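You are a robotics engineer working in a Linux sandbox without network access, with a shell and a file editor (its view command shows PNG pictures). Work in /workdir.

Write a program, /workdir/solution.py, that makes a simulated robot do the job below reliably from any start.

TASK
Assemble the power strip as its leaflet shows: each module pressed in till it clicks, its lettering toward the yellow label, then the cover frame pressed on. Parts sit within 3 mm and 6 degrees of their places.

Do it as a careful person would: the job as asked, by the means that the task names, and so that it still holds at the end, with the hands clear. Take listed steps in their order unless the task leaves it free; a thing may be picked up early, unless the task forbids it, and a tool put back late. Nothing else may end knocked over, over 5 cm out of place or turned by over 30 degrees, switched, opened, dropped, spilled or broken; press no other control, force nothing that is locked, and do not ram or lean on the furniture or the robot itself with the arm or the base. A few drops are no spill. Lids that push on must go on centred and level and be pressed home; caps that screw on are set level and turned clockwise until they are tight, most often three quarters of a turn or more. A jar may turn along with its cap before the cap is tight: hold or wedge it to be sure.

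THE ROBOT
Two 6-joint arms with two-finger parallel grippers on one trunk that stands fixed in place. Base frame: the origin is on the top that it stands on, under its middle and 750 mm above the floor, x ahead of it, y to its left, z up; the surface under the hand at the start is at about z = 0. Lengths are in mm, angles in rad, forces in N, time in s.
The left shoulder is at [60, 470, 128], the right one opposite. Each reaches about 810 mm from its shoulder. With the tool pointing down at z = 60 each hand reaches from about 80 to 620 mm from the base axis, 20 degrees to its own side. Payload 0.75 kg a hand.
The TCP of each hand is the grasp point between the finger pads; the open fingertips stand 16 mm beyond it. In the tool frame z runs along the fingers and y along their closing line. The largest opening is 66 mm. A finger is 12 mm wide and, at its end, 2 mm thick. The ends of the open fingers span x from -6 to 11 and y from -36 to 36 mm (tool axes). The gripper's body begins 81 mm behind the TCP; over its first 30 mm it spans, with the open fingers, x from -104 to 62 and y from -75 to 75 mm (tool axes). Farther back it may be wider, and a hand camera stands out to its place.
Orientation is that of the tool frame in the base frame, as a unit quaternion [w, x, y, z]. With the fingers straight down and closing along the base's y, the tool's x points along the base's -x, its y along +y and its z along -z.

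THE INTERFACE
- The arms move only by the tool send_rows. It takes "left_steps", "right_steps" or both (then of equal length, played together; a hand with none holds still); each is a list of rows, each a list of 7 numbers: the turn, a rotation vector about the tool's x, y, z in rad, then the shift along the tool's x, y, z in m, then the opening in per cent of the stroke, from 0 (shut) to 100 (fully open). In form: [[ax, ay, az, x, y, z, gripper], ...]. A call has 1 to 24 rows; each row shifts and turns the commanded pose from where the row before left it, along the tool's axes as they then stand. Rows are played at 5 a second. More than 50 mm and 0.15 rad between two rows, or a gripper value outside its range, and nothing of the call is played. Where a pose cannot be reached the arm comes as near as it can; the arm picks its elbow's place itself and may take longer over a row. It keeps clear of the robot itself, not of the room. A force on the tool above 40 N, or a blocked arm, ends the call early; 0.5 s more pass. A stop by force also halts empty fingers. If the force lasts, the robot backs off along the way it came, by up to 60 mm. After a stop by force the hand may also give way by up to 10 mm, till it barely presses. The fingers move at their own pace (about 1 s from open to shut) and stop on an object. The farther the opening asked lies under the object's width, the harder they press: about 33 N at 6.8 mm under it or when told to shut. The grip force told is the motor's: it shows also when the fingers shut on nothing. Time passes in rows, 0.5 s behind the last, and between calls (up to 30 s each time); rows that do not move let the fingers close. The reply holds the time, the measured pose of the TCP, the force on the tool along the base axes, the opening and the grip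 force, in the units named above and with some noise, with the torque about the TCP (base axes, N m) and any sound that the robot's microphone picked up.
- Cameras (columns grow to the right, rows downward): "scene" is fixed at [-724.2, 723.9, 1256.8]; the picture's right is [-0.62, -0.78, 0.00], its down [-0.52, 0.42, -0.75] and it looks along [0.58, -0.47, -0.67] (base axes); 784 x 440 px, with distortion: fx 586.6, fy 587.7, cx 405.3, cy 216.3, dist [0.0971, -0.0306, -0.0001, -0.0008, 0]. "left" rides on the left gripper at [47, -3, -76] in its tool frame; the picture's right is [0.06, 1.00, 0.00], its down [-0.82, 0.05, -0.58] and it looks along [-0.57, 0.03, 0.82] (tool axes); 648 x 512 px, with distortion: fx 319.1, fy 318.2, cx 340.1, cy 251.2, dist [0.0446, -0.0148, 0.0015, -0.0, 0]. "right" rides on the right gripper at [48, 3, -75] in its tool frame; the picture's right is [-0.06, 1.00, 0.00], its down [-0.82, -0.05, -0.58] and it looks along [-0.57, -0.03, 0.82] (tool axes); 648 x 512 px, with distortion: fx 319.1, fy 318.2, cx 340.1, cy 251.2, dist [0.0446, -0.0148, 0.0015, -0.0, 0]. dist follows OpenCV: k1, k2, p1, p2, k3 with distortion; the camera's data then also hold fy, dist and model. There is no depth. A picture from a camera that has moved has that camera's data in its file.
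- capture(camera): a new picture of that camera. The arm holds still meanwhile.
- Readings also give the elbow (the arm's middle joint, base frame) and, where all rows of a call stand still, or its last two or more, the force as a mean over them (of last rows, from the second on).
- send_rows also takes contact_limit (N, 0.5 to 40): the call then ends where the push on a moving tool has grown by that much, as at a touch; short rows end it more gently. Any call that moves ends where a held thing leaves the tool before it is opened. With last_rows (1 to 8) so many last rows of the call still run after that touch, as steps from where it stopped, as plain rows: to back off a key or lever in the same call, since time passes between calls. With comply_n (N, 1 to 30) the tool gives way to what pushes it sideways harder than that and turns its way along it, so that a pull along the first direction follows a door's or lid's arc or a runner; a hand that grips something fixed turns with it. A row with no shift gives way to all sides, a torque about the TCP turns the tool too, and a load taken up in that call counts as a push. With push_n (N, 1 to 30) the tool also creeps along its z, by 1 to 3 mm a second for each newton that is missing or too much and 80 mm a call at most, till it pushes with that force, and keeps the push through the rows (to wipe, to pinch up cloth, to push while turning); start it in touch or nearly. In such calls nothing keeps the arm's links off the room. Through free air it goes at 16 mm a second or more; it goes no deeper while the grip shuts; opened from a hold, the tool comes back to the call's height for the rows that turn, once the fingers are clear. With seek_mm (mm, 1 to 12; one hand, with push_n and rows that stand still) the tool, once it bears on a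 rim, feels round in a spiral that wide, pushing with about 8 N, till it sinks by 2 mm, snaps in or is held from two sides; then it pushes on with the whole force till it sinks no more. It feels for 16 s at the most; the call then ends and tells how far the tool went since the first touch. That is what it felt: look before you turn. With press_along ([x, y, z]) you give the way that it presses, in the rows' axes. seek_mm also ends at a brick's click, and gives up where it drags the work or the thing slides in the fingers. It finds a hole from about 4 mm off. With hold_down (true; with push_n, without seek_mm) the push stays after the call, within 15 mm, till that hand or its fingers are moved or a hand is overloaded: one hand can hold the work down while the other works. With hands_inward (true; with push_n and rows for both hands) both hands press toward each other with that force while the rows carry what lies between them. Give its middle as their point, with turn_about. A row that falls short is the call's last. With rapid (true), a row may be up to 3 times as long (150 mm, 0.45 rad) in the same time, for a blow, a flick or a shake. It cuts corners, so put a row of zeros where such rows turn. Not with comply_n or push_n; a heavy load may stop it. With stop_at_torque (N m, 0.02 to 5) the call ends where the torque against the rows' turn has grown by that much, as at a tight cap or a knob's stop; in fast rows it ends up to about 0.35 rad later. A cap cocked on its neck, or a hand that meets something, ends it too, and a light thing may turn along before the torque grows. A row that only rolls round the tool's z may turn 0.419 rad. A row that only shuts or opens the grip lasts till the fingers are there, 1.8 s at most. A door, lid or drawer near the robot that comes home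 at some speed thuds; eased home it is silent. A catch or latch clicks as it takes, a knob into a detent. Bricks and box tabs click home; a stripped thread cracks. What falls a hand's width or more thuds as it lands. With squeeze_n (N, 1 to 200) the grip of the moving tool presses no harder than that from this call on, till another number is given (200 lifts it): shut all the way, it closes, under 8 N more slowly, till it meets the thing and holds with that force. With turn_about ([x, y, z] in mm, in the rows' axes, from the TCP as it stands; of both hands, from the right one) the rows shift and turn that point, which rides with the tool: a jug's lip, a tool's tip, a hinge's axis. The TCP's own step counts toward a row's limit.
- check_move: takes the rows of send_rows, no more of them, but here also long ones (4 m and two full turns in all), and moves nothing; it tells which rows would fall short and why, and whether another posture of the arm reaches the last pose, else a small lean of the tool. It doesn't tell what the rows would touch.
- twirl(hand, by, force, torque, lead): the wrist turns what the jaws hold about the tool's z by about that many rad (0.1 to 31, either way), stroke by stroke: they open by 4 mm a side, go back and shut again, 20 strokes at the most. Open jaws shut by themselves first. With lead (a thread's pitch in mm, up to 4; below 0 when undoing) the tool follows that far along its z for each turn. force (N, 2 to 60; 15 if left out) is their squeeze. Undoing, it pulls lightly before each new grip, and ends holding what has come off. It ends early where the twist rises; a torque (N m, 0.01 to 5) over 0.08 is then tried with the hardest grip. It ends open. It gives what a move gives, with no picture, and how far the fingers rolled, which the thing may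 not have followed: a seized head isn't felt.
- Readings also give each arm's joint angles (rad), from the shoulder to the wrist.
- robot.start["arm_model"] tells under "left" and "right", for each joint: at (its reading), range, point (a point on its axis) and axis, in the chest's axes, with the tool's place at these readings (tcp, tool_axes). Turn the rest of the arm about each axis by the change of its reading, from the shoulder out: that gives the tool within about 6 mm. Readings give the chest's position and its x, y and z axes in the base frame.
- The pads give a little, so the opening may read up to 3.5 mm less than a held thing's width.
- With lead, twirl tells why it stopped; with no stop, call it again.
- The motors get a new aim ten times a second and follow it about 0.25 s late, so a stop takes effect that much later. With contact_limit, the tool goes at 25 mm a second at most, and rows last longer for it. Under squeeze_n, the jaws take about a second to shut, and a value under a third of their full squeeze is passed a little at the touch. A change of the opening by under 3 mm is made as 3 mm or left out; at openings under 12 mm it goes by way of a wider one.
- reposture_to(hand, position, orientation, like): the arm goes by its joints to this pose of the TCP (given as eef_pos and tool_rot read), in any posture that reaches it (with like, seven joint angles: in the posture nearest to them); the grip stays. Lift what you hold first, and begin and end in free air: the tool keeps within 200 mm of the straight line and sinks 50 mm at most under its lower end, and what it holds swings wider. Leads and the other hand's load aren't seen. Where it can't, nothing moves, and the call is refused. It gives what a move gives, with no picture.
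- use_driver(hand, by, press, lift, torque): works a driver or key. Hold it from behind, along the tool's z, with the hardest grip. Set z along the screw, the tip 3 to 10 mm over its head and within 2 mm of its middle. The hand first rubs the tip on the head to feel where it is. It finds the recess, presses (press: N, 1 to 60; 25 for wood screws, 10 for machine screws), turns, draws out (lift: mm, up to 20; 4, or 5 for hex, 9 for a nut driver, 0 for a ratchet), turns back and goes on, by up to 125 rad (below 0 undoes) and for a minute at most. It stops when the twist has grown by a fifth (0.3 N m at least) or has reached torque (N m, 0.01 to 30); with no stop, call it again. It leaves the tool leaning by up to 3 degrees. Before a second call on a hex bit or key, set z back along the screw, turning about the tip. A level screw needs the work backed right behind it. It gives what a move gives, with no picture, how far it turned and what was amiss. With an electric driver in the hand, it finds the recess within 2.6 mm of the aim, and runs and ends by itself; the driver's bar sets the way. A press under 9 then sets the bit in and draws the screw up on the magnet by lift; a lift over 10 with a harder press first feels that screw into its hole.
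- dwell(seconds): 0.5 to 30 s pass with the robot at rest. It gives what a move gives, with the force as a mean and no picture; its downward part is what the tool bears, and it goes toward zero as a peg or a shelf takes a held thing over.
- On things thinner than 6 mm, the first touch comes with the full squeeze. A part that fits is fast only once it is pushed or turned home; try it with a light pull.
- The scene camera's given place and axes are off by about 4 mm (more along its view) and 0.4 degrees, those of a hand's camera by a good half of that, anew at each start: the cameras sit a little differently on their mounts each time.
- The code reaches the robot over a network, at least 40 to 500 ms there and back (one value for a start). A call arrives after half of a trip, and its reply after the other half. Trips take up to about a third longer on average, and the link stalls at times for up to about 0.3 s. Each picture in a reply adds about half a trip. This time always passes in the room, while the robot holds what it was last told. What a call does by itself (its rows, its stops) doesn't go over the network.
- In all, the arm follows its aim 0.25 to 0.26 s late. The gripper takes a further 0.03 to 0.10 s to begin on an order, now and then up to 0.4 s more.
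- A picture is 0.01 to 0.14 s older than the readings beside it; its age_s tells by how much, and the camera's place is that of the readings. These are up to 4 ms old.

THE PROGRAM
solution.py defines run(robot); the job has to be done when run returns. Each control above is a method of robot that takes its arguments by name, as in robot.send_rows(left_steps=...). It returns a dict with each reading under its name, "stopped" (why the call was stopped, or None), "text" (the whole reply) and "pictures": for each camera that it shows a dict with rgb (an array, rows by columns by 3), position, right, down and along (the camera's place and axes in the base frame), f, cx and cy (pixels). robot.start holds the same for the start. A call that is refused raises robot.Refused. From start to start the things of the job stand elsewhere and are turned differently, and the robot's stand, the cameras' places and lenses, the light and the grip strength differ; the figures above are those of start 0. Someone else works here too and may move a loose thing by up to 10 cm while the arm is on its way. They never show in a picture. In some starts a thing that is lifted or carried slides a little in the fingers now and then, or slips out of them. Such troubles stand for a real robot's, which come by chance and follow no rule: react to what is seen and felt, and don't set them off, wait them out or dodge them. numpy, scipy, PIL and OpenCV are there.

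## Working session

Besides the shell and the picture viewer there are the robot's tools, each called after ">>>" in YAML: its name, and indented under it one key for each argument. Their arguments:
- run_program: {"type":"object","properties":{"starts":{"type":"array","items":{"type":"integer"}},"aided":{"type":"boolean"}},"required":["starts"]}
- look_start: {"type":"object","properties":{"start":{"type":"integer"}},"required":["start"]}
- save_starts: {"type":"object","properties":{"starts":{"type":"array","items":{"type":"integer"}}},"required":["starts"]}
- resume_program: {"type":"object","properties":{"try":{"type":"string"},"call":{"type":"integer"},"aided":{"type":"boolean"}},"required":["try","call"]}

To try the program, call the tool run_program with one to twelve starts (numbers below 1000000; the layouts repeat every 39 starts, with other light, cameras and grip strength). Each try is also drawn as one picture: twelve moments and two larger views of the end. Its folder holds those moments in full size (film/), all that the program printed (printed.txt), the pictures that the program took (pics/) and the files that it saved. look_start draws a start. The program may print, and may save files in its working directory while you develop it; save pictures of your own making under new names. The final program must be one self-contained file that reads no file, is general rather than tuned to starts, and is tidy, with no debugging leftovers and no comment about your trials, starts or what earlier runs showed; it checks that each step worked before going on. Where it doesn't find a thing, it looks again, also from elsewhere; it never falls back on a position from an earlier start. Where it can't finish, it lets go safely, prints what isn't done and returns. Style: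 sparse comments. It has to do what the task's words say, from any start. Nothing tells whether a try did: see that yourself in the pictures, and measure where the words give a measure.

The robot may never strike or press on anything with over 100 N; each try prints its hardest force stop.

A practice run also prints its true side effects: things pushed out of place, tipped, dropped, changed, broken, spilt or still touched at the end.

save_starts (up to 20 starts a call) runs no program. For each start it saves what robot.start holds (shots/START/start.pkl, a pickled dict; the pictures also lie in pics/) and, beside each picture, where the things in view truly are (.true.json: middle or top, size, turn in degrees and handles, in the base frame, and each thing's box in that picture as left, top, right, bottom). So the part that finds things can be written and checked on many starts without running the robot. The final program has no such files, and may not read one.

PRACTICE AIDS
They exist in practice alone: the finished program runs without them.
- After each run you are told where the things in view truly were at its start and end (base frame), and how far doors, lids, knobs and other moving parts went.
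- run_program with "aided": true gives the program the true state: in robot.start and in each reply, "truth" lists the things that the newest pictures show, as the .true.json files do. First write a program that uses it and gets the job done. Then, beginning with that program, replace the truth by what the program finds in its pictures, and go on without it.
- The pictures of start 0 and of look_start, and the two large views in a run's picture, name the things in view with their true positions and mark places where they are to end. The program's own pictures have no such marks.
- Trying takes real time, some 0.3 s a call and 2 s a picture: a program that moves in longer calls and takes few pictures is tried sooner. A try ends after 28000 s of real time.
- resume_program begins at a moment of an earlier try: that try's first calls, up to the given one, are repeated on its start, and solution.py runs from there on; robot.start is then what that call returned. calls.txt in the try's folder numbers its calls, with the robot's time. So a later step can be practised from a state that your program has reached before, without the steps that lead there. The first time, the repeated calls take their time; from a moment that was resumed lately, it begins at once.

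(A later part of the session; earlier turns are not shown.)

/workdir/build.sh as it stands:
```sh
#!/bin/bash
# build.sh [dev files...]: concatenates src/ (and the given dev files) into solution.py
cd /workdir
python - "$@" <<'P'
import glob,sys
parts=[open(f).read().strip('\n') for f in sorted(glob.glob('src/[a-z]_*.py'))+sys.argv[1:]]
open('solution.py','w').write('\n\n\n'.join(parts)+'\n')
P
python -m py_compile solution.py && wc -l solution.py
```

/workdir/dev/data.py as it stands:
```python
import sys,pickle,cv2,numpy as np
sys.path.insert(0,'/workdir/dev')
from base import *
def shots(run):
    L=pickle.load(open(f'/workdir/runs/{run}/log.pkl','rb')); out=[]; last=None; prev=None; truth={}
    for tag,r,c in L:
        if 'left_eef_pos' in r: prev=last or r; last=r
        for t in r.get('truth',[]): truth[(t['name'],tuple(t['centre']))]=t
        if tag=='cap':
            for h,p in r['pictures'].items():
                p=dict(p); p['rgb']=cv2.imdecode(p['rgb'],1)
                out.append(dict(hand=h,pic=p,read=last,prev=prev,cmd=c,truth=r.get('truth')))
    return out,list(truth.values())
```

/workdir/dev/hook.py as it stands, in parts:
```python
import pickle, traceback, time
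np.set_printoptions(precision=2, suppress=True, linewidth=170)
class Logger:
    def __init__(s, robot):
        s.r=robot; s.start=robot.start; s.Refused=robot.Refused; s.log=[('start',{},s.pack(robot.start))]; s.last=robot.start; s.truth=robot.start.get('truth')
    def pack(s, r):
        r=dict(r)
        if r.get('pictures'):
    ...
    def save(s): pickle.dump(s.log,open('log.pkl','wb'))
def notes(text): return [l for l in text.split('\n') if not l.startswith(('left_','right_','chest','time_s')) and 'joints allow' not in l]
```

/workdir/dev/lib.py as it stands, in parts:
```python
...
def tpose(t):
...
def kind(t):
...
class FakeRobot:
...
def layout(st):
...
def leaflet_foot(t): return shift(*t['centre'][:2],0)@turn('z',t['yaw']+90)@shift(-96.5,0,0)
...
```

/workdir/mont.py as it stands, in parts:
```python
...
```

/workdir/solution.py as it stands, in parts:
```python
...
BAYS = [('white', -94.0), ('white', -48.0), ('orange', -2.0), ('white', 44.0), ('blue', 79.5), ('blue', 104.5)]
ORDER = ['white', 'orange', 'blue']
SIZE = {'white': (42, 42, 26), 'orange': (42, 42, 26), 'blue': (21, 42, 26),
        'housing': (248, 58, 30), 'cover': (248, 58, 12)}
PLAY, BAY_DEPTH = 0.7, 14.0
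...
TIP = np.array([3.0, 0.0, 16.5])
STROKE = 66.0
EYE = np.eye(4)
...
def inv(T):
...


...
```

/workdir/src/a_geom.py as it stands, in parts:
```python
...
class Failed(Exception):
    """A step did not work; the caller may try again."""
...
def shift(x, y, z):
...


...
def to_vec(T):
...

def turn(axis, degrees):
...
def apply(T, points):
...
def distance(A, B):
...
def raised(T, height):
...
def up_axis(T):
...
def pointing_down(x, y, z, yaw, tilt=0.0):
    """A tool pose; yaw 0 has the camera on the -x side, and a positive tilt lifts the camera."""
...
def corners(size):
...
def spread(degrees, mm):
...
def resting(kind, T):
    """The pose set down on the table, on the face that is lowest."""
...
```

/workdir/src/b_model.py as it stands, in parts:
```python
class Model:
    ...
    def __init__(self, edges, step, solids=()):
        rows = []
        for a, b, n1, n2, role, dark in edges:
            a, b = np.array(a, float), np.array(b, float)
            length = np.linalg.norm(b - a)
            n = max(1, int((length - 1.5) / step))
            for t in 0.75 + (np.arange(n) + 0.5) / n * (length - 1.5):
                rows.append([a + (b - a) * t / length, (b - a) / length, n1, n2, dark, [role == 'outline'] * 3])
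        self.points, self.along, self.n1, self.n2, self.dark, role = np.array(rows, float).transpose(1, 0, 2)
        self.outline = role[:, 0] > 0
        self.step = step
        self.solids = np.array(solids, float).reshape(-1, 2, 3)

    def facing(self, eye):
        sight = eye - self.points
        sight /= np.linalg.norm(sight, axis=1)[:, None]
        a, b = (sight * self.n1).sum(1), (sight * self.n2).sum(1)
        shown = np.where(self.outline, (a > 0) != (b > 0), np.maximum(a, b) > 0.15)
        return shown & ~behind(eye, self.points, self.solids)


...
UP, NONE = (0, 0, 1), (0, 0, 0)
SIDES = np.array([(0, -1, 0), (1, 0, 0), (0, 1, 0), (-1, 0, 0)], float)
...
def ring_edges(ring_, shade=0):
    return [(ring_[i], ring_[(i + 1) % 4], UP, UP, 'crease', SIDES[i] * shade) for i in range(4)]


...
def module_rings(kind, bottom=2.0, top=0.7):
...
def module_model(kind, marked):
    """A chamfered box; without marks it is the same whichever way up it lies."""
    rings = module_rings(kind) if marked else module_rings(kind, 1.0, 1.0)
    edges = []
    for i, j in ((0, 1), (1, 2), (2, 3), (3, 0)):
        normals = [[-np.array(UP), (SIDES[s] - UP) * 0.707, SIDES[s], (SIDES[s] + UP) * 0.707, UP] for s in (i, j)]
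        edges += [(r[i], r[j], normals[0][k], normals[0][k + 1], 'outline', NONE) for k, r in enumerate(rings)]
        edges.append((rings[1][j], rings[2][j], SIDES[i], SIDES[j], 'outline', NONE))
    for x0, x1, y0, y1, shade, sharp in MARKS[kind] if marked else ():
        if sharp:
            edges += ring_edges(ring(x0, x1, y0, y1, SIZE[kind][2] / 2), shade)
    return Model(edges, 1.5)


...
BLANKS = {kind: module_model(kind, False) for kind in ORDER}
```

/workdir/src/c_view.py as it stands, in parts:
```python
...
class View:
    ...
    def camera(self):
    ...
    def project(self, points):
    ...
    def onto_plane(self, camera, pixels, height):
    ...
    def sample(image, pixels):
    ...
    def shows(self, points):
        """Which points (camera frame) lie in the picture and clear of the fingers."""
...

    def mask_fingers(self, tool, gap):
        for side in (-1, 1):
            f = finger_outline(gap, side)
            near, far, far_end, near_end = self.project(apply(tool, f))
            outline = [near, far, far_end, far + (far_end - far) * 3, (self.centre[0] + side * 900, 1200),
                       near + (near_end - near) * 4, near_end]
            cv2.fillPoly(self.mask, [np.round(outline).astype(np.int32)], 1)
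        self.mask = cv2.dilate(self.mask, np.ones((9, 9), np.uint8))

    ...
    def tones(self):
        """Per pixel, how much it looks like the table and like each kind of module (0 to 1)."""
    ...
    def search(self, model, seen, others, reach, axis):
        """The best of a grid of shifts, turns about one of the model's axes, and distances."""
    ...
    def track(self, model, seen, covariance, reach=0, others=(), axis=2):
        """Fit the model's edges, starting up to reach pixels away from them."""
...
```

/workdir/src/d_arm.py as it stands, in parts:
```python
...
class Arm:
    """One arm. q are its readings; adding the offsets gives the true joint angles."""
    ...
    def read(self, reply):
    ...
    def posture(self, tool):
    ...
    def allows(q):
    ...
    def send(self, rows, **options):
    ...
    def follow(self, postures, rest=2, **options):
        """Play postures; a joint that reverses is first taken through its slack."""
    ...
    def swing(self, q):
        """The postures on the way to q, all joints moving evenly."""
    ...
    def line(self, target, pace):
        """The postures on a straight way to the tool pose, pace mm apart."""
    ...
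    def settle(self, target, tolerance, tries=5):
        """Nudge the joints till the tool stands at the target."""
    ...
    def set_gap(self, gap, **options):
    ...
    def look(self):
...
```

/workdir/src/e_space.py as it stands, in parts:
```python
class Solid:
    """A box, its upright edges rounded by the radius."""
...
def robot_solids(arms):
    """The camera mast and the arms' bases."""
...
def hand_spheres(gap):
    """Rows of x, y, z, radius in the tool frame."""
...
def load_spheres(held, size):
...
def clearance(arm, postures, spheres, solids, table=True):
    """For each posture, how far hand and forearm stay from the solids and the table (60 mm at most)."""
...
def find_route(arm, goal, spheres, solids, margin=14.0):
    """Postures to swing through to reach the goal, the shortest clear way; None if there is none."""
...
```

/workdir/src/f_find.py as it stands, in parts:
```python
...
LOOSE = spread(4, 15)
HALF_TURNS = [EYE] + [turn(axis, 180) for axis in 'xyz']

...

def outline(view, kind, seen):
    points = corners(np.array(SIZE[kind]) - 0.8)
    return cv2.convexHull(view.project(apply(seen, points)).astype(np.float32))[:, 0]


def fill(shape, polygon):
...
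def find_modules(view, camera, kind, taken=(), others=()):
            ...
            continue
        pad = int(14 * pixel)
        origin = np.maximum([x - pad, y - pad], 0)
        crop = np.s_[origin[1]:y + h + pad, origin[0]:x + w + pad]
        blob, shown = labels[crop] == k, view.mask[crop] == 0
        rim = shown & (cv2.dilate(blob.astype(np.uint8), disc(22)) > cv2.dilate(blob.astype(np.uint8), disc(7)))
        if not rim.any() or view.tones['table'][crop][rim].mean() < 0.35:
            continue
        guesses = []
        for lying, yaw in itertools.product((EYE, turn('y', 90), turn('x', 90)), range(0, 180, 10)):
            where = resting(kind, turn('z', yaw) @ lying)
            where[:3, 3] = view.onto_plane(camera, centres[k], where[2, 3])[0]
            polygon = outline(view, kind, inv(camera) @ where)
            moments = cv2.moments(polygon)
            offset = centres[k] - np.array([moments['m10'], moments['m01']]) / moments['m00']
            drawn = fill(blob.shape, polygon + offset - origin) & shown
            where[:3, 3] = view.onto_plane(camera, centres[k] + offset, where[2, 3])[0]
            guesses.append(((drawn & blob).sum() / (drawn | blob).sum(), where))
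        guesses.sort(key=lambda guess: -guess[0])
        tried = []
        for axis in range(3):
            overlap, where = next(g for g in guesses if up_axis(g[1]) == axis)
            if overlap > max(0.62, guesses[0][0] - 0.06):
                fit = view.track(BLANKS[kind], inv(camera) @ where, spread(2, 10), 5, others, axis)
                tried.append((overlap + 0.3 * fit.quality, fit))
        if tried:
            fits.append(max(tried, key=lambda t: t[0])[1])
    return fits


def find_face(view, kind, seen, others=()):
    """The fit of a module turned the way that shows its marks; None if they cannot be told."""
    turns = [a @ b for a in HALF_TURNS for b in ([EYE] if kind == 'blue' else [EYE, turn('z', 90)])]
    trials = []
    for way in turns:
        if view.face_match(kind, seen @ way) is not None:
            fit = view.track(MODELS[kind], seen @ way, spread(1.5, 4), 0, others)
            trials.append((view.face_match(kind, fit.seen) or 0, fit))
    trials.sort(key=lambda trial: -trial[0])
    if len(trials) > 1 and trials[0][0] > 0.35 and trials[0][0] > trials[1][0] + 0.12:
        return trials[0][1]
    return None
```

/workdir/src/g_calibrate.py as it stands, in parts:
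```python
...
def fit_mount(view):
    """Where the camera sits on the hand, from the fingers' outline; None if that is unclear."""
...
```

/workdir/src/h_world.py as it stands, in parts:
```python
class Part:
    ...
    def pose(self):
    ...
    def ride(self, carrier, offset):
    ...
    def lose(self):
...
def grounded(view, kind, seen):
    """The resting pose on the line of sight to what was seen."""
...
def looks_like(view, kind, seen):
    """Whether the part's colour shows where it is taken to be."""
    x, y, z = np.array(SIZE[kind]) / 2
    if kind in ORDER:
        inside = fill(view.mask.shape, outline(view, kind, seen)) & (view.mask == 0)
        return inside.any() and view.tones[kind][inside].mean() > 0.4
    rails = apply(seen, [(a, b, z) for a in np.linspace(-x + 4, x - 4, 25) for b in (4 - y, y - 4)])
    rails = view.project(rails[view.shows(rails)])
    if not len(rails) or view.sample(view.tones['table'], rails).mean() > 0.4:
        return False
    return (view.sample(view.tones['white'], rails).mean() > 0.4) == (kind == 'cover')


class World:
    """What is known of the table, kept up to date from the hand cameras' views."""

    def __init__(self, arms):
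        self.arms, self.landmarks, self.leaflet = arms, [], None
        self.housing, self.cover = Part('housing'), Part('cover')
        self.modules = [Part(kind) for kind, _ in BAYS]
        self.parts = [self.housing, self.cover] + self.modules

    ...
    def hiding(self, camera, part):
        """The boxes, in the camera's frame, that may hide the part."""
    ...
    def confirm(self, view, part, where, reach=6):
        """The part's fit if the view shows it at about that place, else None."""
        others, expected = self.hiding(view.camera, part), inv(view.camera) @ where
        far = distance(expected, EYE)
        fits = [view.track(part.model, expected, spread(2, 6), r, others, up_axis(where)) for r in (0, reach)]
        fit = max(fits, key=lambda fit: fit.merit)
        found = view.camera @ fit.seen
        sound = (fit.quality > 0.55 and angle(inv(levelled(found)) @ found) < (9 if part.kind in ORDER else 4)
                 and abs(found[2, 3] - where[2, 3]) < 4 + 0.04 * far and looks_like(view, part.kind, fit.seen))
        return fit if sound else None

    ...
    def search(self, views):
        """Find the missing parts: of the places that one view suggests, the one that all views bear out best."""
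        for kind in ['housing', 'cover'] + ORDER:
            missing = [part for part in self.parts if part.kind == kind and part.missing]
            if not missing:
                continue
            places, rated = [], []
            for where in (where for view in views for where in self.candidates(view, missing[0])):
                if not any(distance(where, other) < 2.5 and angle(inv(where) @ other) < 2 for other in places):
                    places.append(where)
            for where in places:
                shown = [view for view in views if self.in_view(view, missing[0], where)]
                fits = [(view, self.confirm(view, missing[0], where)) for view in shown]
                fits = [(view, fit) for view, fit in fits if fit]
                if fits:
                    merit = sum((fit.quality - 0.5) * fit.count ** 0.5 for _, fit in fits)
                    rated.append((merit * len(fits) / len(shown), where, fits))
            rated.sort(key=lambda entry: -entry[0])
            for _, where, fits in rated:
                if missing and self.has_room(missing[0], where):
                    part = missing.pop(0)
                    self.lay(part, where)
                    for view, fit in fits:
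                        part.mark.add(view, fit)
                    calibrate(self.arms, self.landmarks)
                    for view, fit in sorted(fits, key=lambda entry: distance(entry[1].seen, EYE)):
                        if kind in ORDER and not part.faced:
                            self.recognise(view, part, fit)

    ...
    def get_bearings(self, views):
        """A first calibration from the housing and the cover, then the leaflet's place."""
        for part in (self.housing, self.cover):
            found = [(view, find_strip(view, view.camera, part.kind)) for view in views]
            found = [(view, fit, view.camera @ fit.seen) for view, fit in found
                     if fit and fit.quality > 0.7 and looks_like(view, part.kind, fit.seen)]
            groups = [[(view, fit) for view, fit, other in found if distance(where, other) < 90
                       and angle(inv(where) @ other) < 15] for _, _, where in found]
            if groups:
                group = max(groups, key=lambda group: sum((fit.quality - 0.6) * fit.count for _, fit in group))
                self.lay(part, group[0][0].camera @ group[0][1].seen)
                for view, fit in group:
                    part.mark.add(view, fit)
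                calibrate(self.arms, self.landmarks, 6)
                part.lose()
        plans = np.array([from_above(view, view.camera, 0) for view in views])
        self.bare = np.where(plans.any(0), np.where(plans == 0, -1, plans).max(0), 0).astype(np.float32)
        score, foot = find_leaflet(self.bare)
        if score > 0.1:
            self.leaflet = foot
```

View /workdir/v/a.png

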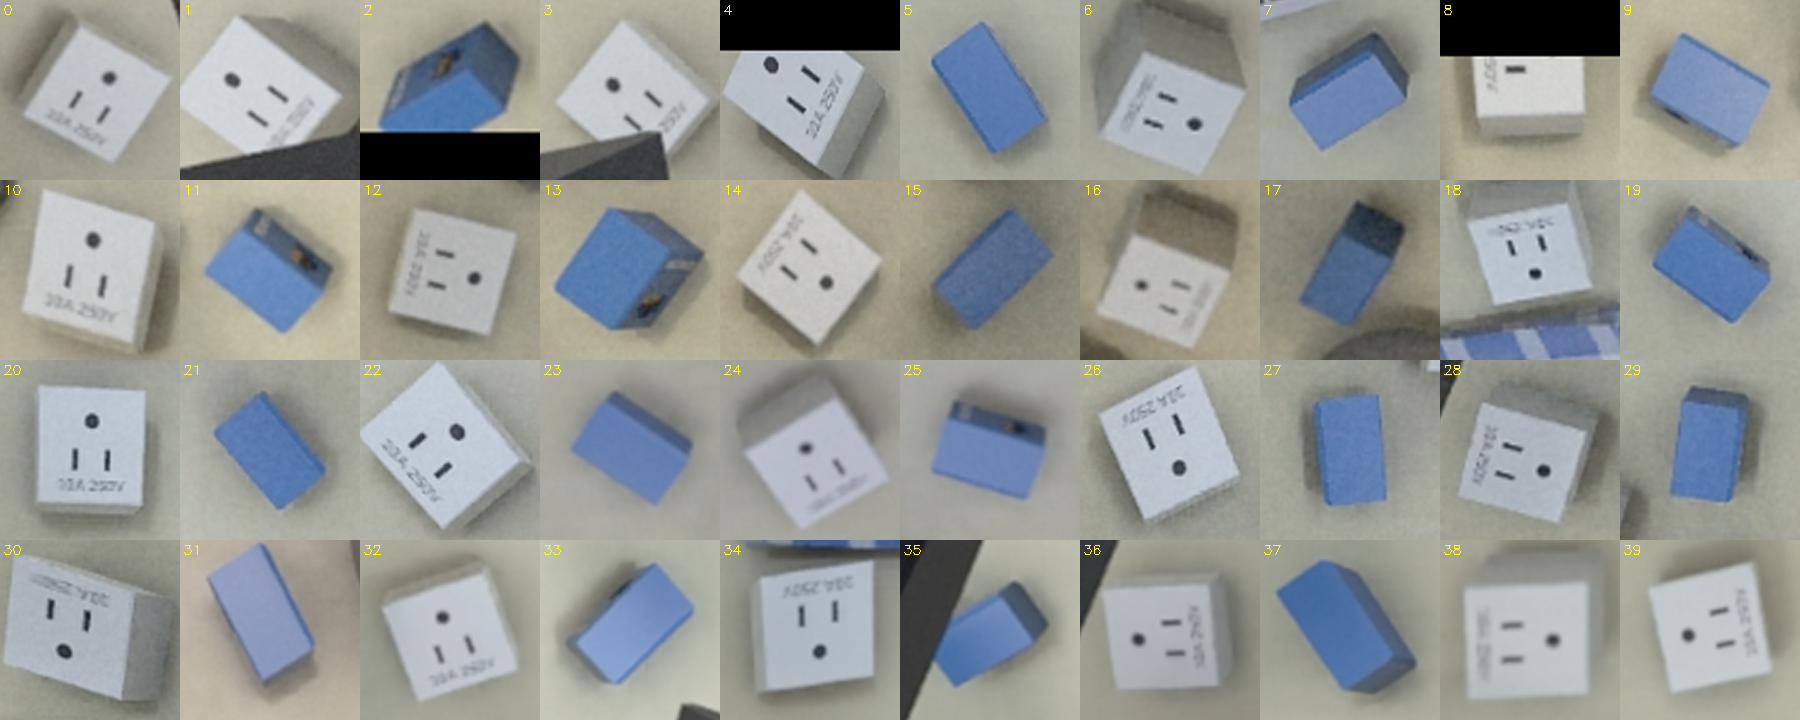

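```bash
cd /workdir; python - <<'E'
s=open('src/b_model.py').read()
s=s.replace("""rows.append([a + (b - a) * t / length, (b - a) / length, n1, n2, dark, [role == 'outline'] * 3])
        self.points, self.along, self.n1, self.n2, self.dark, role = np.array(rows, float).transpose(1, 0, 2)
        self.outline = role[:, 0] > 0
""","""rows.append([a + (b - a) * t / length, (b - a) / length, n1, n2, dark])
                roles.append(role)
        self.points, self.along, self.n1, self.n2, self.dark = np.array(rows, float).transpose(1, 0, 2)
        self.outline, self.fold = np.array(roles) == 'outline', np.array(roles) == 'fold'
""").replace("        rows = []\n","        rows, roles = [], []\n")
s=s.replace("""        shown = np.where(self.outline, (a > 0) != (b > 0), np.maximum(a, b) > 0.15)
""","""        shown = np.select([self.outline, self.fold], [(a > 0) != (b > 0), np.minimum(a, b) > 0.2], np.maximum(a, b) > 0.15)
""")
s=s.replace("""        edges.append((rings[1][j], rings[2][j], SIDES[i], SIDES[j], 'outline', NONE))
""","""        edges += [(rings[1][j], rings[2][j], SIDES[i], SIDES[j], role, NONE) for role in ('outline', 'fold')]
        for middle, face in (((rings[0] + rings[1]) / 2, -np.array(UP)), ((rings[2] + rings[3]) / 2, UP)):
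            edges.append((middle[i], middle[j], SIDES[i], face, 'fold', NONE))
""")
s=s.replace("module_rings(kind, 1.0, 1.0)","module_rings(kind, 0.8, 0.8)").replace("'crease'","'line'")
open('src/b_model.py','w').write(s)

s=open('src/f_find.py').read()
s=s.replace("""def outline(view, kind, seen):
    points = corners(np.array(SIZE[kind]) - 0.8)
    return""","""def outline(view, kind, seen, only=slice(None)):
    points = corners(np.array(SIZE[kind]) - 0.8)[only]
    return""")
old=s[s.index("        guesses = []\n"):s.index("def find_face")]
new='''        guesses = []
        for lying, yaw, whole in itertools.product(LYING, range(0, 180, 10), (True, kind != 'white')[:1 + (kind == 'white')]):
            where = resting(kind, turn('z', yaw) @ lying)
            where[:3, 3] = view.onto_plane(camera, centres[k], where[2, 3])[0]
            polygon = outline(view, kind, inv(camera) @ where, whole | (apply(lying, corners(1))[:, 2] > 0))
            moments = cv2.moments(polygon)
            offset = centres[k] - np.array([moments['m10'], moments['m01']]) / moments['m00']
            drawn = fill(blob.shape, polygon + offset - origin) & shown
            where[:3, 3] = view.onto_plane(camera, centres[k] + offset, where[2, 3])[0]
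            guesses.append(((drawn & blob).sum() / (drawn | blob).sum(), (up_axis(where), whole), where))
        guesses.sort(key=lambda guess: guess[0])
        for overlap, (axis, _), where in {guess[1]: guess for guess in guesses}.values():
            if overlap > max(0.62, guesses[-1][0] - 0.1):
                fits.append(view.track(BLANKS[kind], inv(camera) @ where, spread(2, 10), 6, others, axis))
    return fits


'''
s=s.replace(old,new)
s=s.replace("(True, kind != 'white')[:1 + (kind == 'white')]","{True, kind != 'white'}")
s=s.replace("HALF_TURNS = [EYE]","LYING = [EYE, turn('y', 90), turn('x', 90)]\nHALF_TURNS = [EYE]")
open('src/f_find.py','w').write(s)

s=open('src/h_world.py').read()
old=s[s.index("    x, y, z = np.array(SIZE[kind]) / 2\n    if kind in ORDER"):s.index("class World")]
new='''    if kind in ORDER:
        inside = fill(view.mask.shape, outline(view, kind, seen)) & (view.mask == 0)
        return inside.any() and view.tones[kind][inside].mean() > 0.3
    x, y, z = np.array(SIZE[kind]) / 2
    bare = []
    for lines in ((4 - y, y - 4), (-6, 6)):
        points = apply(seen, [(a, b, z) for a in np.linspace(4 - x, x - 4, 60) for b in lines])
        points = view.project(points[view.shows(points)])
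        bare.append(view.sample(view.tones['table'], points).mean() if len(points) else np.nan)
    return bare[0] < 0.5 and (bare[1] > 0.35) == (kind == 'cover')


'''
s=s.replace(old,new)
s=s.replace("self.bare = np.where(plans.any(0), np.where(plans == 0, -1, plans).max(0), 0).astype(np.float32)","self.bare = plans.sum(0) / np.maximum((plans != 0).sum(0), 1).astype(np.float32)")
s=s.replace("fit.quality > 0.55 and angle","fit.quality > 0.5 and angle").replace("(fit.quality - 0.5) * fit.count","(fit.quality - 0.45) * fit.count")
open('src/h_world.py','w').write(s)
E
cd dev; (python t19.py ${R:-008_start0 008_start1 008_start3 008_start5 008_start8 008_start11} > a.txt &  python t19.py 008_start13 008_start15 008_start22 008_start25 008_start26 008_start27 > b.txt; wait); cat a.txt b.txt
```

```text
0 h(5,2|1) c(5,1|0) w(5,2|0) w(4,1|0) o(5,1|1) w(5,1|0) b?(5,2|0) b?(7,2|0) [0.   5.58 4.35] 22 47 [-0.7  0.5 -1.3  1.5  0.6  0.8]
1 h(2,-3|0) c(2,-2|0) w(4,-3|1) w(3,-2|0) o(-0,-2|0) w(1,-4|0) b?(0,-1|0) b?(3,-3|0) [ 0.    5.35 -2.82] 25 49 [-0.6 -0.4 -0.   0.3  0.3  1.3]
3 h(8,1|0) c(9,1|0) w(8,-0|1) w(7,2|1) o(9,1|0) w(9,2|1) b?(9,1|0) b?(8,1|0) [ 0.  12.5  5. ] 29 37 [ 0.6  0.8 -1.2 -2.3 -1.1  0. ]
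5 h(-1,3|0) c(1,2|0) w(1,2|0) w(2,2|0) o(0,3|0) w(1,6|0) b?(0,2|0) b?(1,3|0) [0.   7.58 4.21] 26 42 [ 0.2  1.2 -2.1 -1.5  2.5  4.1]
8 h(2,-0|0) c(3,-1|0) w(3,1|0) w(2,-2|0) o(3,-1|0) w(3,-2|0) b(4,-0|0) b?(2,-1|0) [-1.   7.5  3. ] 33 50 [-0.8 -0.5 -0.3  1.7  0.3  2.2]
11 h(2,-2|0) c(2,-1|0) w(1,-3|0) w(2,0|0) o(2,-1|0) w(3,-1|0) b?(4,-1|1) b?(2,-2|1) [ 0.    8.25 -2.38] 23 39 [ 0.5 -0.3  0.1 -1.2 -1.1 -2.5]
13 h(1,8|1) c(2,8|0) w(-1,9|1) w(-0,7|0) o(3,8|0) w(2,9|0) b?(-1,6|0) b?(2,8|0) [ 0.    5.03 11.82] 22 49 [-2.9 -1.4  0.3 10.4 -1.8 -1.7]
15 h(7,0|0) c(7,1|1) w(4,1|0) w(4,1|1) o(8,2|1) w(7,-1|0) b?(4,1|0) b(6,-0|1) [0.   9.57 4.52] 24 43 [-0.   0.  -0.2  0.3 -1.7 -2.2]
22 h(-1,-2|0) c(-1,-3|0) w(-2,-2|0) w(-1,-3|1) o(-1,-2|0) w(-0,-4|0) b?(-1,-1|0) b?(-2,-3|1) [ 1.   2.5 -2. ] 26 48 [ 0.5  0.  -0.2 -2.5  0.9  0.6]
25 h(-2,-2|0) c(-1,-2|0) w(-1,-1|0) w(-1,0|0) o(-3,-3|0) w(-0,-4|0) b(-2,-3|0) b?(-2,-3|0) [ 1.  -1.5  0. ] 28 51 [ 1.   0.7 -0.9 -3.2  1.8  0.5]
26 h(-2,2|0) c(1,0|1) w(-0,-0|0) w(-2,1|0) o(-1,0|1) w(0,1|0) b?(0,0|0) b(0,-0|0) [1.  4.5 2. ] 28 51 [ 0.3  0.8 -1.  -1.6  1.3 -3. ]
27 h(-5,-1|0) c(-2,2|0) w(-2,-0|1) w(-2,0|1) o(-1,3|0) w(-5,3|1) b(-2,-0|1) b(-4,1|1) [1.  0.5 6. ] 23 39 [-0.7 -0.1 -0.2  2.7 -0.1 -1.1]
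```

```bash
cd /workdir
cat > src/i_plan.py <<'E'

HOVER = 42.0
MAX_TILT = 53
WAYS_UP = [EYE, turn('x', 180)] + [turn(axis, degrees) for axis in 'xy' for degrees in (90, -90)]


def grasp_set(kind):
    """Tool poses in the part's frame."""
    grasps = []
    for side in (0, 180):
        fingers = turn('z', side) @ shift(*-TIP)
        if kind == 'cover':
            grasps += [shift(x, 0, -1.5) @ turn('y', 180 + tilt) @ fingers
                       for x in range(-60, 61, 20) for tilt in (0, -12, 12, -25, 25)]
            continue
        for across, quarter, tilt in itertools.product((EYE, turn('z', 90), turn('x', 90)), range(0, 360, 90),
                                                       (0, 12, 25, 38, 45, 52, 65, 78)):
            grasps.append(across @ turn('y', quarter + tilt) @ shift(0, 0, -4) @ fingers)
    return np.array(grasps)


def grip_width(kind, grasp):
    return SIZE[kind][int(np.argmax(abs(grasp[:3, 1])))]


def open_gap(kind, grasp):
    return min(grip_width(kind, grasp) + 18, STROKE)


def tilt_of(tools):
    return np.degrees(np.arccos(np.clip(-tools[..., 2, 2], -1, 1)))


def effort(arm, tools, rise=HOVER):
    """A cost for working at these tool poses; infinite where they or the way down to them are out of reach."""
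    low, high = arm.posture(tools), arm.posture(raised(tools, rise))
    reached = arm.allows(low) & arm.allows(high) & (abs(low - high).max(-1) < 1)
    stretch = np.maximum(1.0 - np.minimum(low, high)[..., 2], 0)
    return np.where(reached, (tilt_of(tools) / 45) ** 2 + 2 * stretch ** 2 + 0.02 * abs(low[..., 5]), np.inf)


def crowding(arm, tools, spheres, solids, rise=HOVER):
    """A cost for the hand's nearness to things on the way down to these tool poses."""
    room = np.min([clearance(arm, arm.posture(raised(tools, z)), spheres, solids, table=False) for z in (0, rise / 2, rise)], 0)
    return np.where((room > 2) & (clearance(arm, arm.posture(tools), spheres, []) > 1.5),
                    np.maximum(1 - room / 14, 0) ** 2 * 1.5, np.inf)


def free_places(world, part):
    """Resting poses on bare table, with room around them."""
    solids = world.solids(part)
    spots = np.array([(x, y, 10.0) for x in range(90, 400, 20) for y in range(-360, 361, 20)])
    room = np.min([solid.distance(spots) for solid in solids], 0)
    bare = cv2.erode(world.bare, np.ones((25, 25), np.uint8))
    cell = np.rint((spots[:, :2] - [PLAN_X[0, 0], PLAN_Y[0, 0]]) / CELL).astype(int)
    room[(bare[cell[:, 0], cell[:, 1]] < 0) & (np.min([abs(spots[:, 1]) - 240, spots[:, 0] - 190], 0) > 0)] = 0
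    room = np.minimum(room, 90) - 0.02 * abs(spots[:, 1])
    chosen = []
    while room.max() > 38 and len(chosen) < 30:
        chosen.append(spots[room.argmax()])
        room[np.linalg.norm(spots - chosen[-1], axis=1) < 65] = 0
    ways = WAYS_UP[:1] if part.kind == 'cover' else WAYS_UP
    places = [resting(part.kind, shift(*spot) @ turn('z', yaw) @ way)
              for spot in chosen for way in ways for yaw in range(0, 360, 15 if part.kind == 'cover' else 30)]
    if part.kind == 'cover':
        rim = load_spheres(EYE, part.size)[:, :3]
        places = [T for T in places if min(solid.distance(apply(T, rim)).min() for solid in solids) > 12]
    return places


def plan_move(world, part, goal, detours=True):
    """The cheapest chain of picks and puts that takes the part to the goal.

    Gives its cost and its first step: the arm, the grasp, and where to put the part (None for the goal).
    """
    grasps, solids = grasp_set(part.kind), world.solids(part)
    places = np.array([part.pose, goal] + (free_places(world, part) if detours else []))
    upward = places[:, 2, :3]
    usable = (upward @ grasps[:, :3, 2].T < -np.cos(np.radians(MAX_TILT))) & (abs(upward @ grasps[:, :3, 1].T) < 0.2)
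    usable[1] &= abs(grasps[:, 1, 1]) > 0.9
    p, g = np.nonzero(usable)
    cost = np.full((len(places), 2, len(grasps)), np.inf)
    for a, arm in enumerate(world.arms):
        cost[p, a, g] = effort(arm, places[p] @ grasps[g])
    cost[1] *= 2.5
    cost[2:] += np.where(places[2:, 2, 3] > 15, 1.0, 0)[:, None, None]
    # The camera should look along the housing, and see the part's face.
    ahead = goal @ grasps @ shift(-70, 0, 0)
    cost[1] += abs(apply(inv(world.housing.pose), ahead[:, :3, 3])[:, 0]) / 400
    cost[1] += np.where(apply(grasps[:, 2:3, :].squeeze(1)[None] * 0 + 0, 0) if False else (grasps @ world.arms[0].mount)[:, 2, 3] < 55, 1.0, 0)
    cost += abs(grasps[:, 0, 3] + grasps[:, 0, :3] @ TIP) / 60 * (part.kind == 'cover')
    gaps = np.array([open_gap(part.kind, grasp) for grasp in grasps])
    checked = set()
    while True:
        togo = np.where(np.arange(len(places)) == 1, 0, np.inf)
        for _ in range(4):
            holding = (cost + togo[:, None, None]).min(0)
            togo = np.minimum(togo, (cost + holding).min((1, 2)) + 2)
        if not np.isfinite(togo[0]):
            return np.inf, None
        chain, steps = [0], []
        while chain[-1] != 1 and len(chain) < 6:
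            a, g = np.unravel_index((cost[chain[-1]] + holding).argmin(), holding.shape)
            chain.append(int((cost[:, a, g] + togo).argmin()))
            steps.append((world.arms[a], grasps[g], None if chain[-1] == 1 else places[chain[-1]]))
        if checked.issuperset(chain):
            return togo[0], steps[0]
        for p in set(chain) - checked:
            checked.add(p)
            for (a, arm), gap in itertools.product(enumerate(world.arms), set(gaps)):
                g = np.flatnonzero(np.isfinite(cost[p, a]) & (gaps == gap))
                if len(g):
                    cost[p, a, g] += crowding(arm, places[p] @ grasps[g], hand_spheres(gap), solids)


def plan_look(world, target, facing=None, avoid=(), distances=(170, 240)):
    """The arm and tool pose for a clear look at a point, from the side that facing points to if given."""
    solids, spheres, options = world.solids(), hand_spheres(STROKE), []
    boxes = [Solid(where, size) for where, size in world.hiding(EYE, None)] + robot_solids(world.arms)
    boxes = [box for box in boxes if box.distance(target) > 1]
    for arm in world.arms:
        tools = []
        for yaw, tilt, off_axis, far in itertools.product(range(0, 360, 15), (-20, 0, 20), (12, 38), distances):
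            T = pointing_down(0, 0, 0, yaw, tilt)
            sight = turn('y', -off_axis)[:3, 2] * far
            tools.append(shift(*target - apply(T, arm.mount[:3, 3] + sight)) @ T)
        tools = np.array(tools)
        q, eyes = arm.posture(tools), (tools @ arm.mount)[:, :3, 3]
        far = np.linalg.norm(eyes - target, axis=1)
        back = (eyes - target) / far[:, None]
        cost = far / 200 + 0.15 * abs(q - arm.q).sum(1) - 3 * back @ (UP if facing is None else facing)
        for eye in avoid:
            cost += 3 * np.exp(-(np.linalg.norm(eyes - eye, axis=1) / 90) ** 2)
        sights = target + back[:, None] * np.linspace(22, 170, 20)[:, None]
        good = arm.allows(q) & (back[:, 2] > 0.55) & (np.min([box.distance(sights).min(1) for box in boxes], 0) > 5)
        good[good] = clearance(arm, q[good], spheres, solids) > 18
        options += [(c, arm, T) for c, T in zip(cost[good], tools[good])]
    if not options:
        raise Failed('there is no place to look from')
    return min(options, key=lambda option: option[0])[1:]

E
python - <<'E'
s=open('/workdir/src/i_plan.py').read()
s=s.replace("""np.where(apply(grasps[:, 2:3, :].squeeze(1)[None] * 0 + 0, 0) if False else (grasps @ world.arms[0].mount)[:, 2, 3] < 55, 1.0, 0)""","""(grasps @ world.arms[0].mount)[:, 2, 3] < 55""")
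open('/workdir/src/i_plan.py','w').write(s)
E
cat > dev/t22.py <<'E'
from lib import *
import time
LF={3:(429,100,-90),12:(529,50,-90)}
for st in map(int,sys.argv[1:]):
    R=FakeRobot(st); arms=[Arm(R,s) for s in ('left','right')]; W=World(arms); tr=layout(st)
    W.bare=np.ones(PLAN_X.shape,np.float32); W.bare[(PLAN_Y>300)&(PLAN_X>220)]=-1
    for t in tr:
        k=kind(t)
        if k=='leaflet': W.leaflet=leaflet_foot(t); continue
        p=next(p for p in W.parts if p.kind==k and p.missing); W.lay(p,tpose(t)@(turn('y',180) if k=='blue' and st%2 else EYE)); p.mark.sightings=[1]
    if W.leaflet is None: W.leaflet=shift(432,60,0)
    t0=time.time(); o=''
    jobs=[(k,x) for kd in ORDER for k,x in BAYS if k==kd]+[('cover',0)]
    for k,x in jobs:
        seat=shift(x,0,14) if k!='cover' else shift(0,0,21)
        goal=raised(W.housing.pose@seat,6 if k!='cover' else 2)
        ps=[p for p in W.parts if p.kind==k and p.mark]
        if not ps: continue
        o+=' | '+k[0]+':'
        for n in range(5):
            c,step,p=min(((*plan_move(W,p,goal),p) for p in ps),key=lambda e:e[0])
            if step is None: o+='NONE'; break
            a,g,d=step
            sg=lambda T:'%d'%(tilt_of(T)*np.sign(T[2,0]))
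            o+=' %s%s>%s'%(a.side[0],sg(p.pose@g),sg((goal if d is None else d)@g))+('(%.1f)'%c if n==0 else '')
            if d is None: break
            W.lay(p,d)
        p.ride(W.housing,seat)
    print(st,o,round(time.time()-t0),flush=True)
E
cd dev; (timeout 550 python t22.py $(seq 0 2 20) > a.txt & timeout 550 python t22.py $(seq 1 2 21) 25 26 27 > b.txt; wait); cat a.txt b.txt
```

```text
0  | w: r0>0(2.4) | w: r-11>-11(2.7) | w: r-12>-12(2.8) | o: r0>0(2.5) | b: r-51>38(5.8) | b: r0>0(7.9) r-51>38 | c: r0>0(2.6) 6
2  | w: r0>0(2.3) | w: r0>0(2.3) | w: l0>0(2.3) | o: r0>0(2.4) | b: l-45>45(6.3) l0>0 | b: r0>0(8.3) r45>-45 l0>0 | c: r0>0(2.6) 7
4  | w: l12>12(2.6) | w: r0>0(2.4) | w: r0>0(2.3) | o: r0>0(2.5) | b: l-51>38(5.9) | b: r0>0(7.9) r-51>38 | c: r0>0(2.5) 6
6  | w: r0>0(2.3) | w: l0>0(2.5) | w: l0>0(2.3) | o: r0>0(2.5) | b: l-52>38(5.8) | b: r-51>38(6.0) | c: l0>0(2.5) 5
8  | w: l0>0(2.3) | w: r0>0(2.4) | w: l-25>-25(3.9) | o: r0>0(2.4) | b: r-51>38(5.8) | b: l-45>45(6.4) r0>0 | c: r0>0(2.5) 7
10  | w: r0>0(2.2) | w: l12>12(2.8) | w: l0>0(2.3) | o: r0>0(2.4) | b: r45>-45(6.3) l0>0 | b: l-51>38(5.9) | c: r0>0(2.5) 5
12  | w: l0>0(2.3) | w: r0>0(2.5) | w: r11>11(2.7) | o: r0>0(2.5) | b: r-52>38(5.8) | b: r0>0(7.9) r-51>38 | c: r0>0(2.6) 6
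14  | w: r0>0(2.7) | w: l-12>-12(2.8) | w: l0>0(2.3) | o: r0>0(2.4) | b: r37>-52(7.2) l0>0 | b: l0>0(8.0) r-51>38 | c: r0>0(2.6) 6
16  | w: l0>0(2.3) | w: l0>0(2.4) | w: l12>12(4.5) r0>0 | o: r0>0(2.4) | b: r-52>38(5.8) | b: l-45>45(6.4) r0>0 | c: r0>0(2.5) 7
18  | w: r0>0(2.3) | w: l0>0(2.4) | w: l0>0(2.4) | o: r0>0(2.7) | b: l-51>38(5.8) | b: r-51>38(5.9) | c: r0>0(2.8) 5
20  | w: l0>0(2.3) | w: l0>0(2.3) | w: r0>0(2.3) | o: l0>0(2.4) | b: l-51>38(5.9) | b: r-45>45(6.3) r0>0 | c: l0>0(2.6) 5
1  | w: l0>0(2.3) | w: l0>0(2.3) | w: r0>0(2.3) | o: r0>0(2.4) | b: r-52>37(6.2) | b: l45>-44(6.4) r0>0 | c: r0>0(2.5) 7
3  | w: l12>12(3.4) | w: l0>0(2.4) | w: r0>0(4.4) l0>0 | o: r0>0(4.5) l0>0 | b: r45>-44(6.4) l0>0 | b: r0>0(8.4) l-45>44 l0>0 | c: l0>0(2.6) 8
5  | w: r0>0(2.3) | w: l0>0(2.4) | w: l0>0(2.3) | o: r0>0(2.4) | b: l-45>44(6.3) l0>0 | b: r45>-44(6.4) l0>0 | c: r0>0(2.5) 7
7  | w: l0>0(2.3) | w: l0>0(2.3) | w: l0>0(2.4) | o: r-24>-24(3.9) | b: r45>-44(6.4) l0>0 | b: r-45>44(6.4) r0>0 | c: l0>0(2.6) 6
9  | w: l0>0(2.3) | w: r0>0(2.4) | w: r0>0(2.3) | o: r0>0(2.4) | b: r45>-44(6.3) r0>0 | b: l12>12(8.6) r-45>44 r0>0 | c: l0>0(2.5) 8
11  | w: r0>0(2.4) | w: r-25>-25(3.9) | w: l0>0(4.4) r0>0 | o: r0>0(2.5) | b: r37>-52(6.4) r0>0 | b: l38>-52(6.8) r0>0 | c: r0>0(2.6) 12
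13  | w: r0>0(2.3) | w: l12>12(2.8) | w: l0>0(2.3) | o: r0>0(2.4) | b: r45>-44(6.3) l0>0 | b: r-45>44(6.4) l0>0 | c: r0>0(2.6) 8
15  | w: l0>0(2.6) | w: r0>0(2.5) | w: r-12>-12(2.7) | o: r0>0(2.4) | b: r-52>37(6.2) | b: l-45>44(6.4) r0>0 | c: r0>0(2.5) 5
17  | w: l0>0(2.3) | w: l0>0(2.3) | w: r0>0(2.3) | o: r0>0(2.4) | b: r-52>38(6.2) | b: l0>0(8.3) r-52>38 | c: r0>0(2.5) 5
19  | w: l0>0(2.3) | w: r0>0(2.4) | w: r0>0(2.4) | b: l37>-52(6.4) r0>0 | b: r0>0(8.3) r-52>37 | c: r0>0(2.6) 7
21  | w: l0>0(2.3) | w: l0>0(2.3) | w: l0>0(2.5) | o: l12>12(2.8) | b: r-52>37(6.2) | b: l-45>44(6.5) l0>0 | c: l0>0(2.5) 5
25  | w: l0>0(2.3) | w: l0>0(2.3) | w: r11>11(4.6) r0>0 | o: r11>12(3.1) | b: r-52>38(6.2) | b: l38>-52(6.8) r0>0 | c: r0>0(2.7) 6
26  | w: l0>0(2.4) | w: l0>0(2.4) | w: l-12>-12(3.0) | o: r0>0(4.4) l0>0 | b: r45>-45(6.3) l0>0 | b: r37>-52(7.3) l0>0 | c: l11>11(3.2) 8
27  | w: l0>0(2.3) | w: l0>0(2.3) | w: l0>0(2.6) | o: l0>0(2.7) | b: l-52>37(6.1) | b: l-52>37(6.2) | c: l0>0(2.5) 5
```

```bash
cd /workdir; cat > src/j_job.py <<'E'

# Poses for a first look round: x, y toward the arm's own side, z, yaw, tilt. The last is where an arm waits.
SURVEY = [(220, 160, 270, 75, 20), (140, 80, 270, 0, 20), (260, 280, 270, -90, 20),
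          (340, 240, 270, -165, 20), (180, 360, 270, 0, 20)]


def seat(bay):
    """Where the module of that bay, or the cover (None), ends up in the housing's frame."""
    top = SIZE['housing'][2] / 2
    if bay is None:
        return shift(0, 0, top + SIZE['cover'][2] / 2)
    kind, x = BAYS[bay]
    return shift(x, 0, top - BAY_DEPTH + SIZE[kind][2] / 2)


class Job:
    def __init__(self, robot):
        self.arms = [Arm(robot, side) for side in ('left', 'right')]
        self.world = World(self.arms)
        self.busy = set(self.arms)

    def load(self, arm):
        return next((part for part in self.world.parts if part.carrier is arm), None)

    def move(self, arm, postures, **options):
        stopped = arm.follow(postures, **options)
        if stopped:
            raise Failed(f'the {arm.side} arm stopped: {stopped}')

    def swing_to(self, arm, target):
        spheres, part = hand_spheres(arm.gap), self.load(arm)
        if part:
            spheres = np.vstack([spheres, load_spheres(part.offset, part.size)])
        route = find_route(arm, arm.posture(target), spheres, self.world.solids())
        if route is None:
            raise Failed(f'the {arm.side} arm has no clear way')
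        for q in route:
            self.move(arm, arm.swing(q))

    def survey_pose(self, arm, k):
        x, y, z, yaw, tilt = SURVEY[k]
        return pointing_down(x, y * arm.sign, z, yaw * arm.sign, tilt)

    def park(self, arm):
        if arm in self.busy:
            self.swing_to(arm, self.survey_pose(arm, -1))
            self.busy.remove(arm)

    def travel(self, arm, target):
        self.park(self.arms[1 - self.arms.index(arm)])
        self.busy.add(arm)
        self.swing_to(arm, target)

    def look_round(self):
        views = []
        for arm in self.arms:
            arm.set_gap(STROKE)
            for k in range(len(SURVEY)):
                self.travel(arm, self.survey_pose(arm, k))
                views.append(arm.look())
            self.busy.remove(arm)
        return views

    def begin(self):
        for arm in self.arms:
            self.move(arm, arm.line(shift(min(300 - arm.tool[0, 3], 0), 0, 0) @ arm.tool, 40))
            self.park(arm)
        views = self.look_round()
        for arm in self.arms:
            mounts = (fit_mount(view) for view in views if view.arm is arm)
            arm.mount = next((mount for mount in mounts if mount is not None), arm.mount)
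        for view in views:
            view.mask_fingers(inv(view.arm.mount), view.gap)
        self.world.get_bearings(views)
        self.world.search(views)

    def inspect(self, part):
        """Look closely at a module till it is clear which way round it lies."""
        views = []
        for attempt in range(4):
            where = part.last_seen if part.missing else part.pose
            flat = up_axis(where) == 2
            facing = None if flat else where[:3, 2] * np.sign(where[:3, 2] @ views[-1].camera[:3, 2] if views else 1)
            arm, tool = plan_look(self.world, where[:3, 3], facing, [view.camera[:3, 3] for view in views])
            arm.set_gap(STROKE)
            self.travel(arm, tool)
            views.append(arm.look())
            self.world.see(views[-1], part)
            if not part.faced:
                part.lose()
                self.world.search(views)
            if part.faced:
                return
        raise Failed('cannot see the face')

    def pick(self, arm, part, grasp):
        planned, width = part.pose, grip_width(part.kind, grasp)
        arm.set_gap(open_gap(part.kind, grasp))
        self.travel(arm, raised(planned @ grasp, HOVER))
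        view = arm.look()
        fit = self.world.see(view, part).get(part)
        if not fit:
            part.lose()
            raise Failed(f'the {part.kind} part is not where it was')
        where = grounded(view, part.kind, fit.seen)
        self.move(arm, arm.line(raised(where @ grasp, 22), 15))
        arm.settle(raised(where @ grasp, 20), 1.5)
        self.move(arm, arm.line(where @ grasp, 8))
        arm.settle(where @ grasp, 1.2)
        arm.set_gap(0)
        part.ride(arm, inv(arm.tool) @ where)
        self.move(arm, arm.line(raised(arm.tool, HOVER + 8), 15))
        self.check_hold(arm.look(), part)

    def check_hold(self, view, part):
        arm = view.arm
        fit = view.track(part.model, inv(arm.mount) @ part.offset, spread(5, 5), 16)
        fit = view.track(part.model, fit.seen, spread(5, 5))
        if fit.quality < 0.5:
            raise Failed('lost hold')
        part.offset = arm.mount @ fit.seen

    def release(self, arm, part):
        arm.set_gap(min(grip_width(part.kind, inv(part.offset)) + 14, STROKE))

    def put(self, arm, part, place):
        self.travel(arm, raised(place @ inv(part.offset), HOVER))
        self.check_hold(arm.look(), part)
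        self.move(arm, arm.line(raised(place @ inv(part.offset), 12), 15))
        self.move(arm, arm.line(place @ inv(part.offset), 5))
        arm.settle(place @ inv(part.offset), 1.2, 2)
        self.release(arm, part)
        self.world.lay(part, part.pose)
        self.move(arm, arm.line(raised(arm.tool, HOVER + 8), 15))

    def sight_housing(self, view):
        housing = self.world.housing
        fit = self.world.see(view, housing).get(housing)
        return view.camera @ fit.seen if fit else housing.pose

    def insert(self, arm, part, place):
        housing = self.world.housing
        self.travel(arm, raised(housing.pose @ place @ inv(part.offset), HOVER + 6))
        for height in (18, 17):
            view = arm.look()
            self.check_hold(view, part)
            home = self.sight_housing(view) @ place
            target = home @ shift(0, 0, height) @ inv(part.offset)
            self.move(arm, arm.line(target, 10))
            arm.settle(target, 0.7)
        self.move(arm, arm.line(home @ shift(0, 0, 6 if part.kind != 'cover' else 2) @ inv(part.offset), 3))
        arm.look()
        self.release(arm, part)
        part.ride(housing, place)
        self.move(arm, arm.line(raised(arm.tool, 30), 15))
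        arm.look()

E
cat > dev/trace.py <<'E'
def traced(cls, name, after):
    f=getattr(cls,name)
    def g(self,*a,**k):
        r=f(self,*a,**k); after(self,r,*a,**k); return r
    setattr(cls,name,g)
OUT=[]
def say(*a): OUT.append(' '.join(str(x) for x in a))
def dv(T): return (to_vec(T)*[57.3,57.3,57.3,1,1,1]).round(1)
def _send(a,r,rows,**k):
    n=notes(a.text)
    if n or r or k: say('  #%d'%(len(a.robot.log)-1),a.side[0],k,r,n,'F',a.force,'z %.1f'%a.tool[2,3])
traced(Arm,'send',_send)
traced(Arm,'settle',lambda a,r,T,*k: say('  #%d settle'%(len(a.robot.log)-1),r,dv(inv(T)@a.tool),'F',a.force))
traced(Arm,'set_gap',lambda a,r,g,**k: say('  gap',g,a.gap,a.grip))
_ch=Job.check_hold
def ch(s,view,part):
    o=part.offset; r=_ch(s,view,part); say('  #%d hold'%(len(view.arm.robot.log)-1),dv(inv(o)@part.offset)); return r
Job.check_hold=ch
traced(World,'see',lambda w,r,v,*k: say('  see',' '.join('%s%.2f'%(p.kind[0],f.quality) for p,f in r.items())))
def tell(robot,kinds):
    say('  truth',[(t['name'][:2],t['centre'],t['yaw'],t['tilt']) for t in robot.truth or [] if t['name'][:2] in kinds and 'yaw' in t])
E
cat > dev/ex5.py <<'E'
def run(robot):
    robot=Logger(robot)
    try:
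        J=Job(robot); W=J.world; J.begin()
        for bay in (0,1,3,2,4,5,None):
            k=BAYS[bay][0] if bay is not None else 'cover'
            for n in range(4):
                ps=[p for p in W.parts if p.kind==k and p.mark]
                for p in ps:
                    if not p.faced and k!='cover': J.inspect(p)
                c,(a,g,d),p=min(((*plan_move(W,p,raised(W.housing.pose@seat(bay),6)),p) for p in ps),key=lambda e:e[0])
                say(k,bay,a.side,'tilt',tilt_of(p.pose@g).round(),'direct',d is None)
                J.pick(a,p,g)
                if d is None: break
                J.put(a,p,d)
            J.insert(a,p,seat(bay)); tell(robot,[k[:2]])
            if bay is None: break
            a.set_gap(0)
            top=p.pose@shift(0,0,13)
            R=a.tool
            T=pointing_down(*top[:3,3],np.degrees(np.arctan2(-R[0,1],R[1,1])))@shift(*-TIP)
            if not a.allows(a.posture(raised(T,25))): T=pose(R[:3,:3],top[:3,3])@shift(*-TIP)
            J.travel(a,raised(T,30)); a.follow(a.line(raised(T,10),8)); a.settle(raised(T,9),1)
            for F in (5,12,20,30):
                a.send([np.zeros(6)]*6,push_n=F,press_along=[float(x) for x in -a.tool[2,:3]]); say('   off',dv(inv(T)@a.tool))
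            a.follow(a.line(raised(T,45),15)); a.set_gap(66); a.look(); tell(robot,[k[:2],'st'])
    except Exception: say(traceback.format_exc())
    robot.save(); open('out.txt','w').write('\n'.join(OUT))
E
python - <<'E'
s=open('/workdir/src/c_view.py').read()
s=s.replace("""    def mask_fingers(self, tool, gap):
""","""    def mask_fingers(self, tool, gap):
        self.mask[:] = 0
""")
open('/workdir/src/c_view.py','w').write(s)
E
./build.sh dev/hook.py dev/trace.py dev/ex5.py
```

```text
1448 solution.py
```

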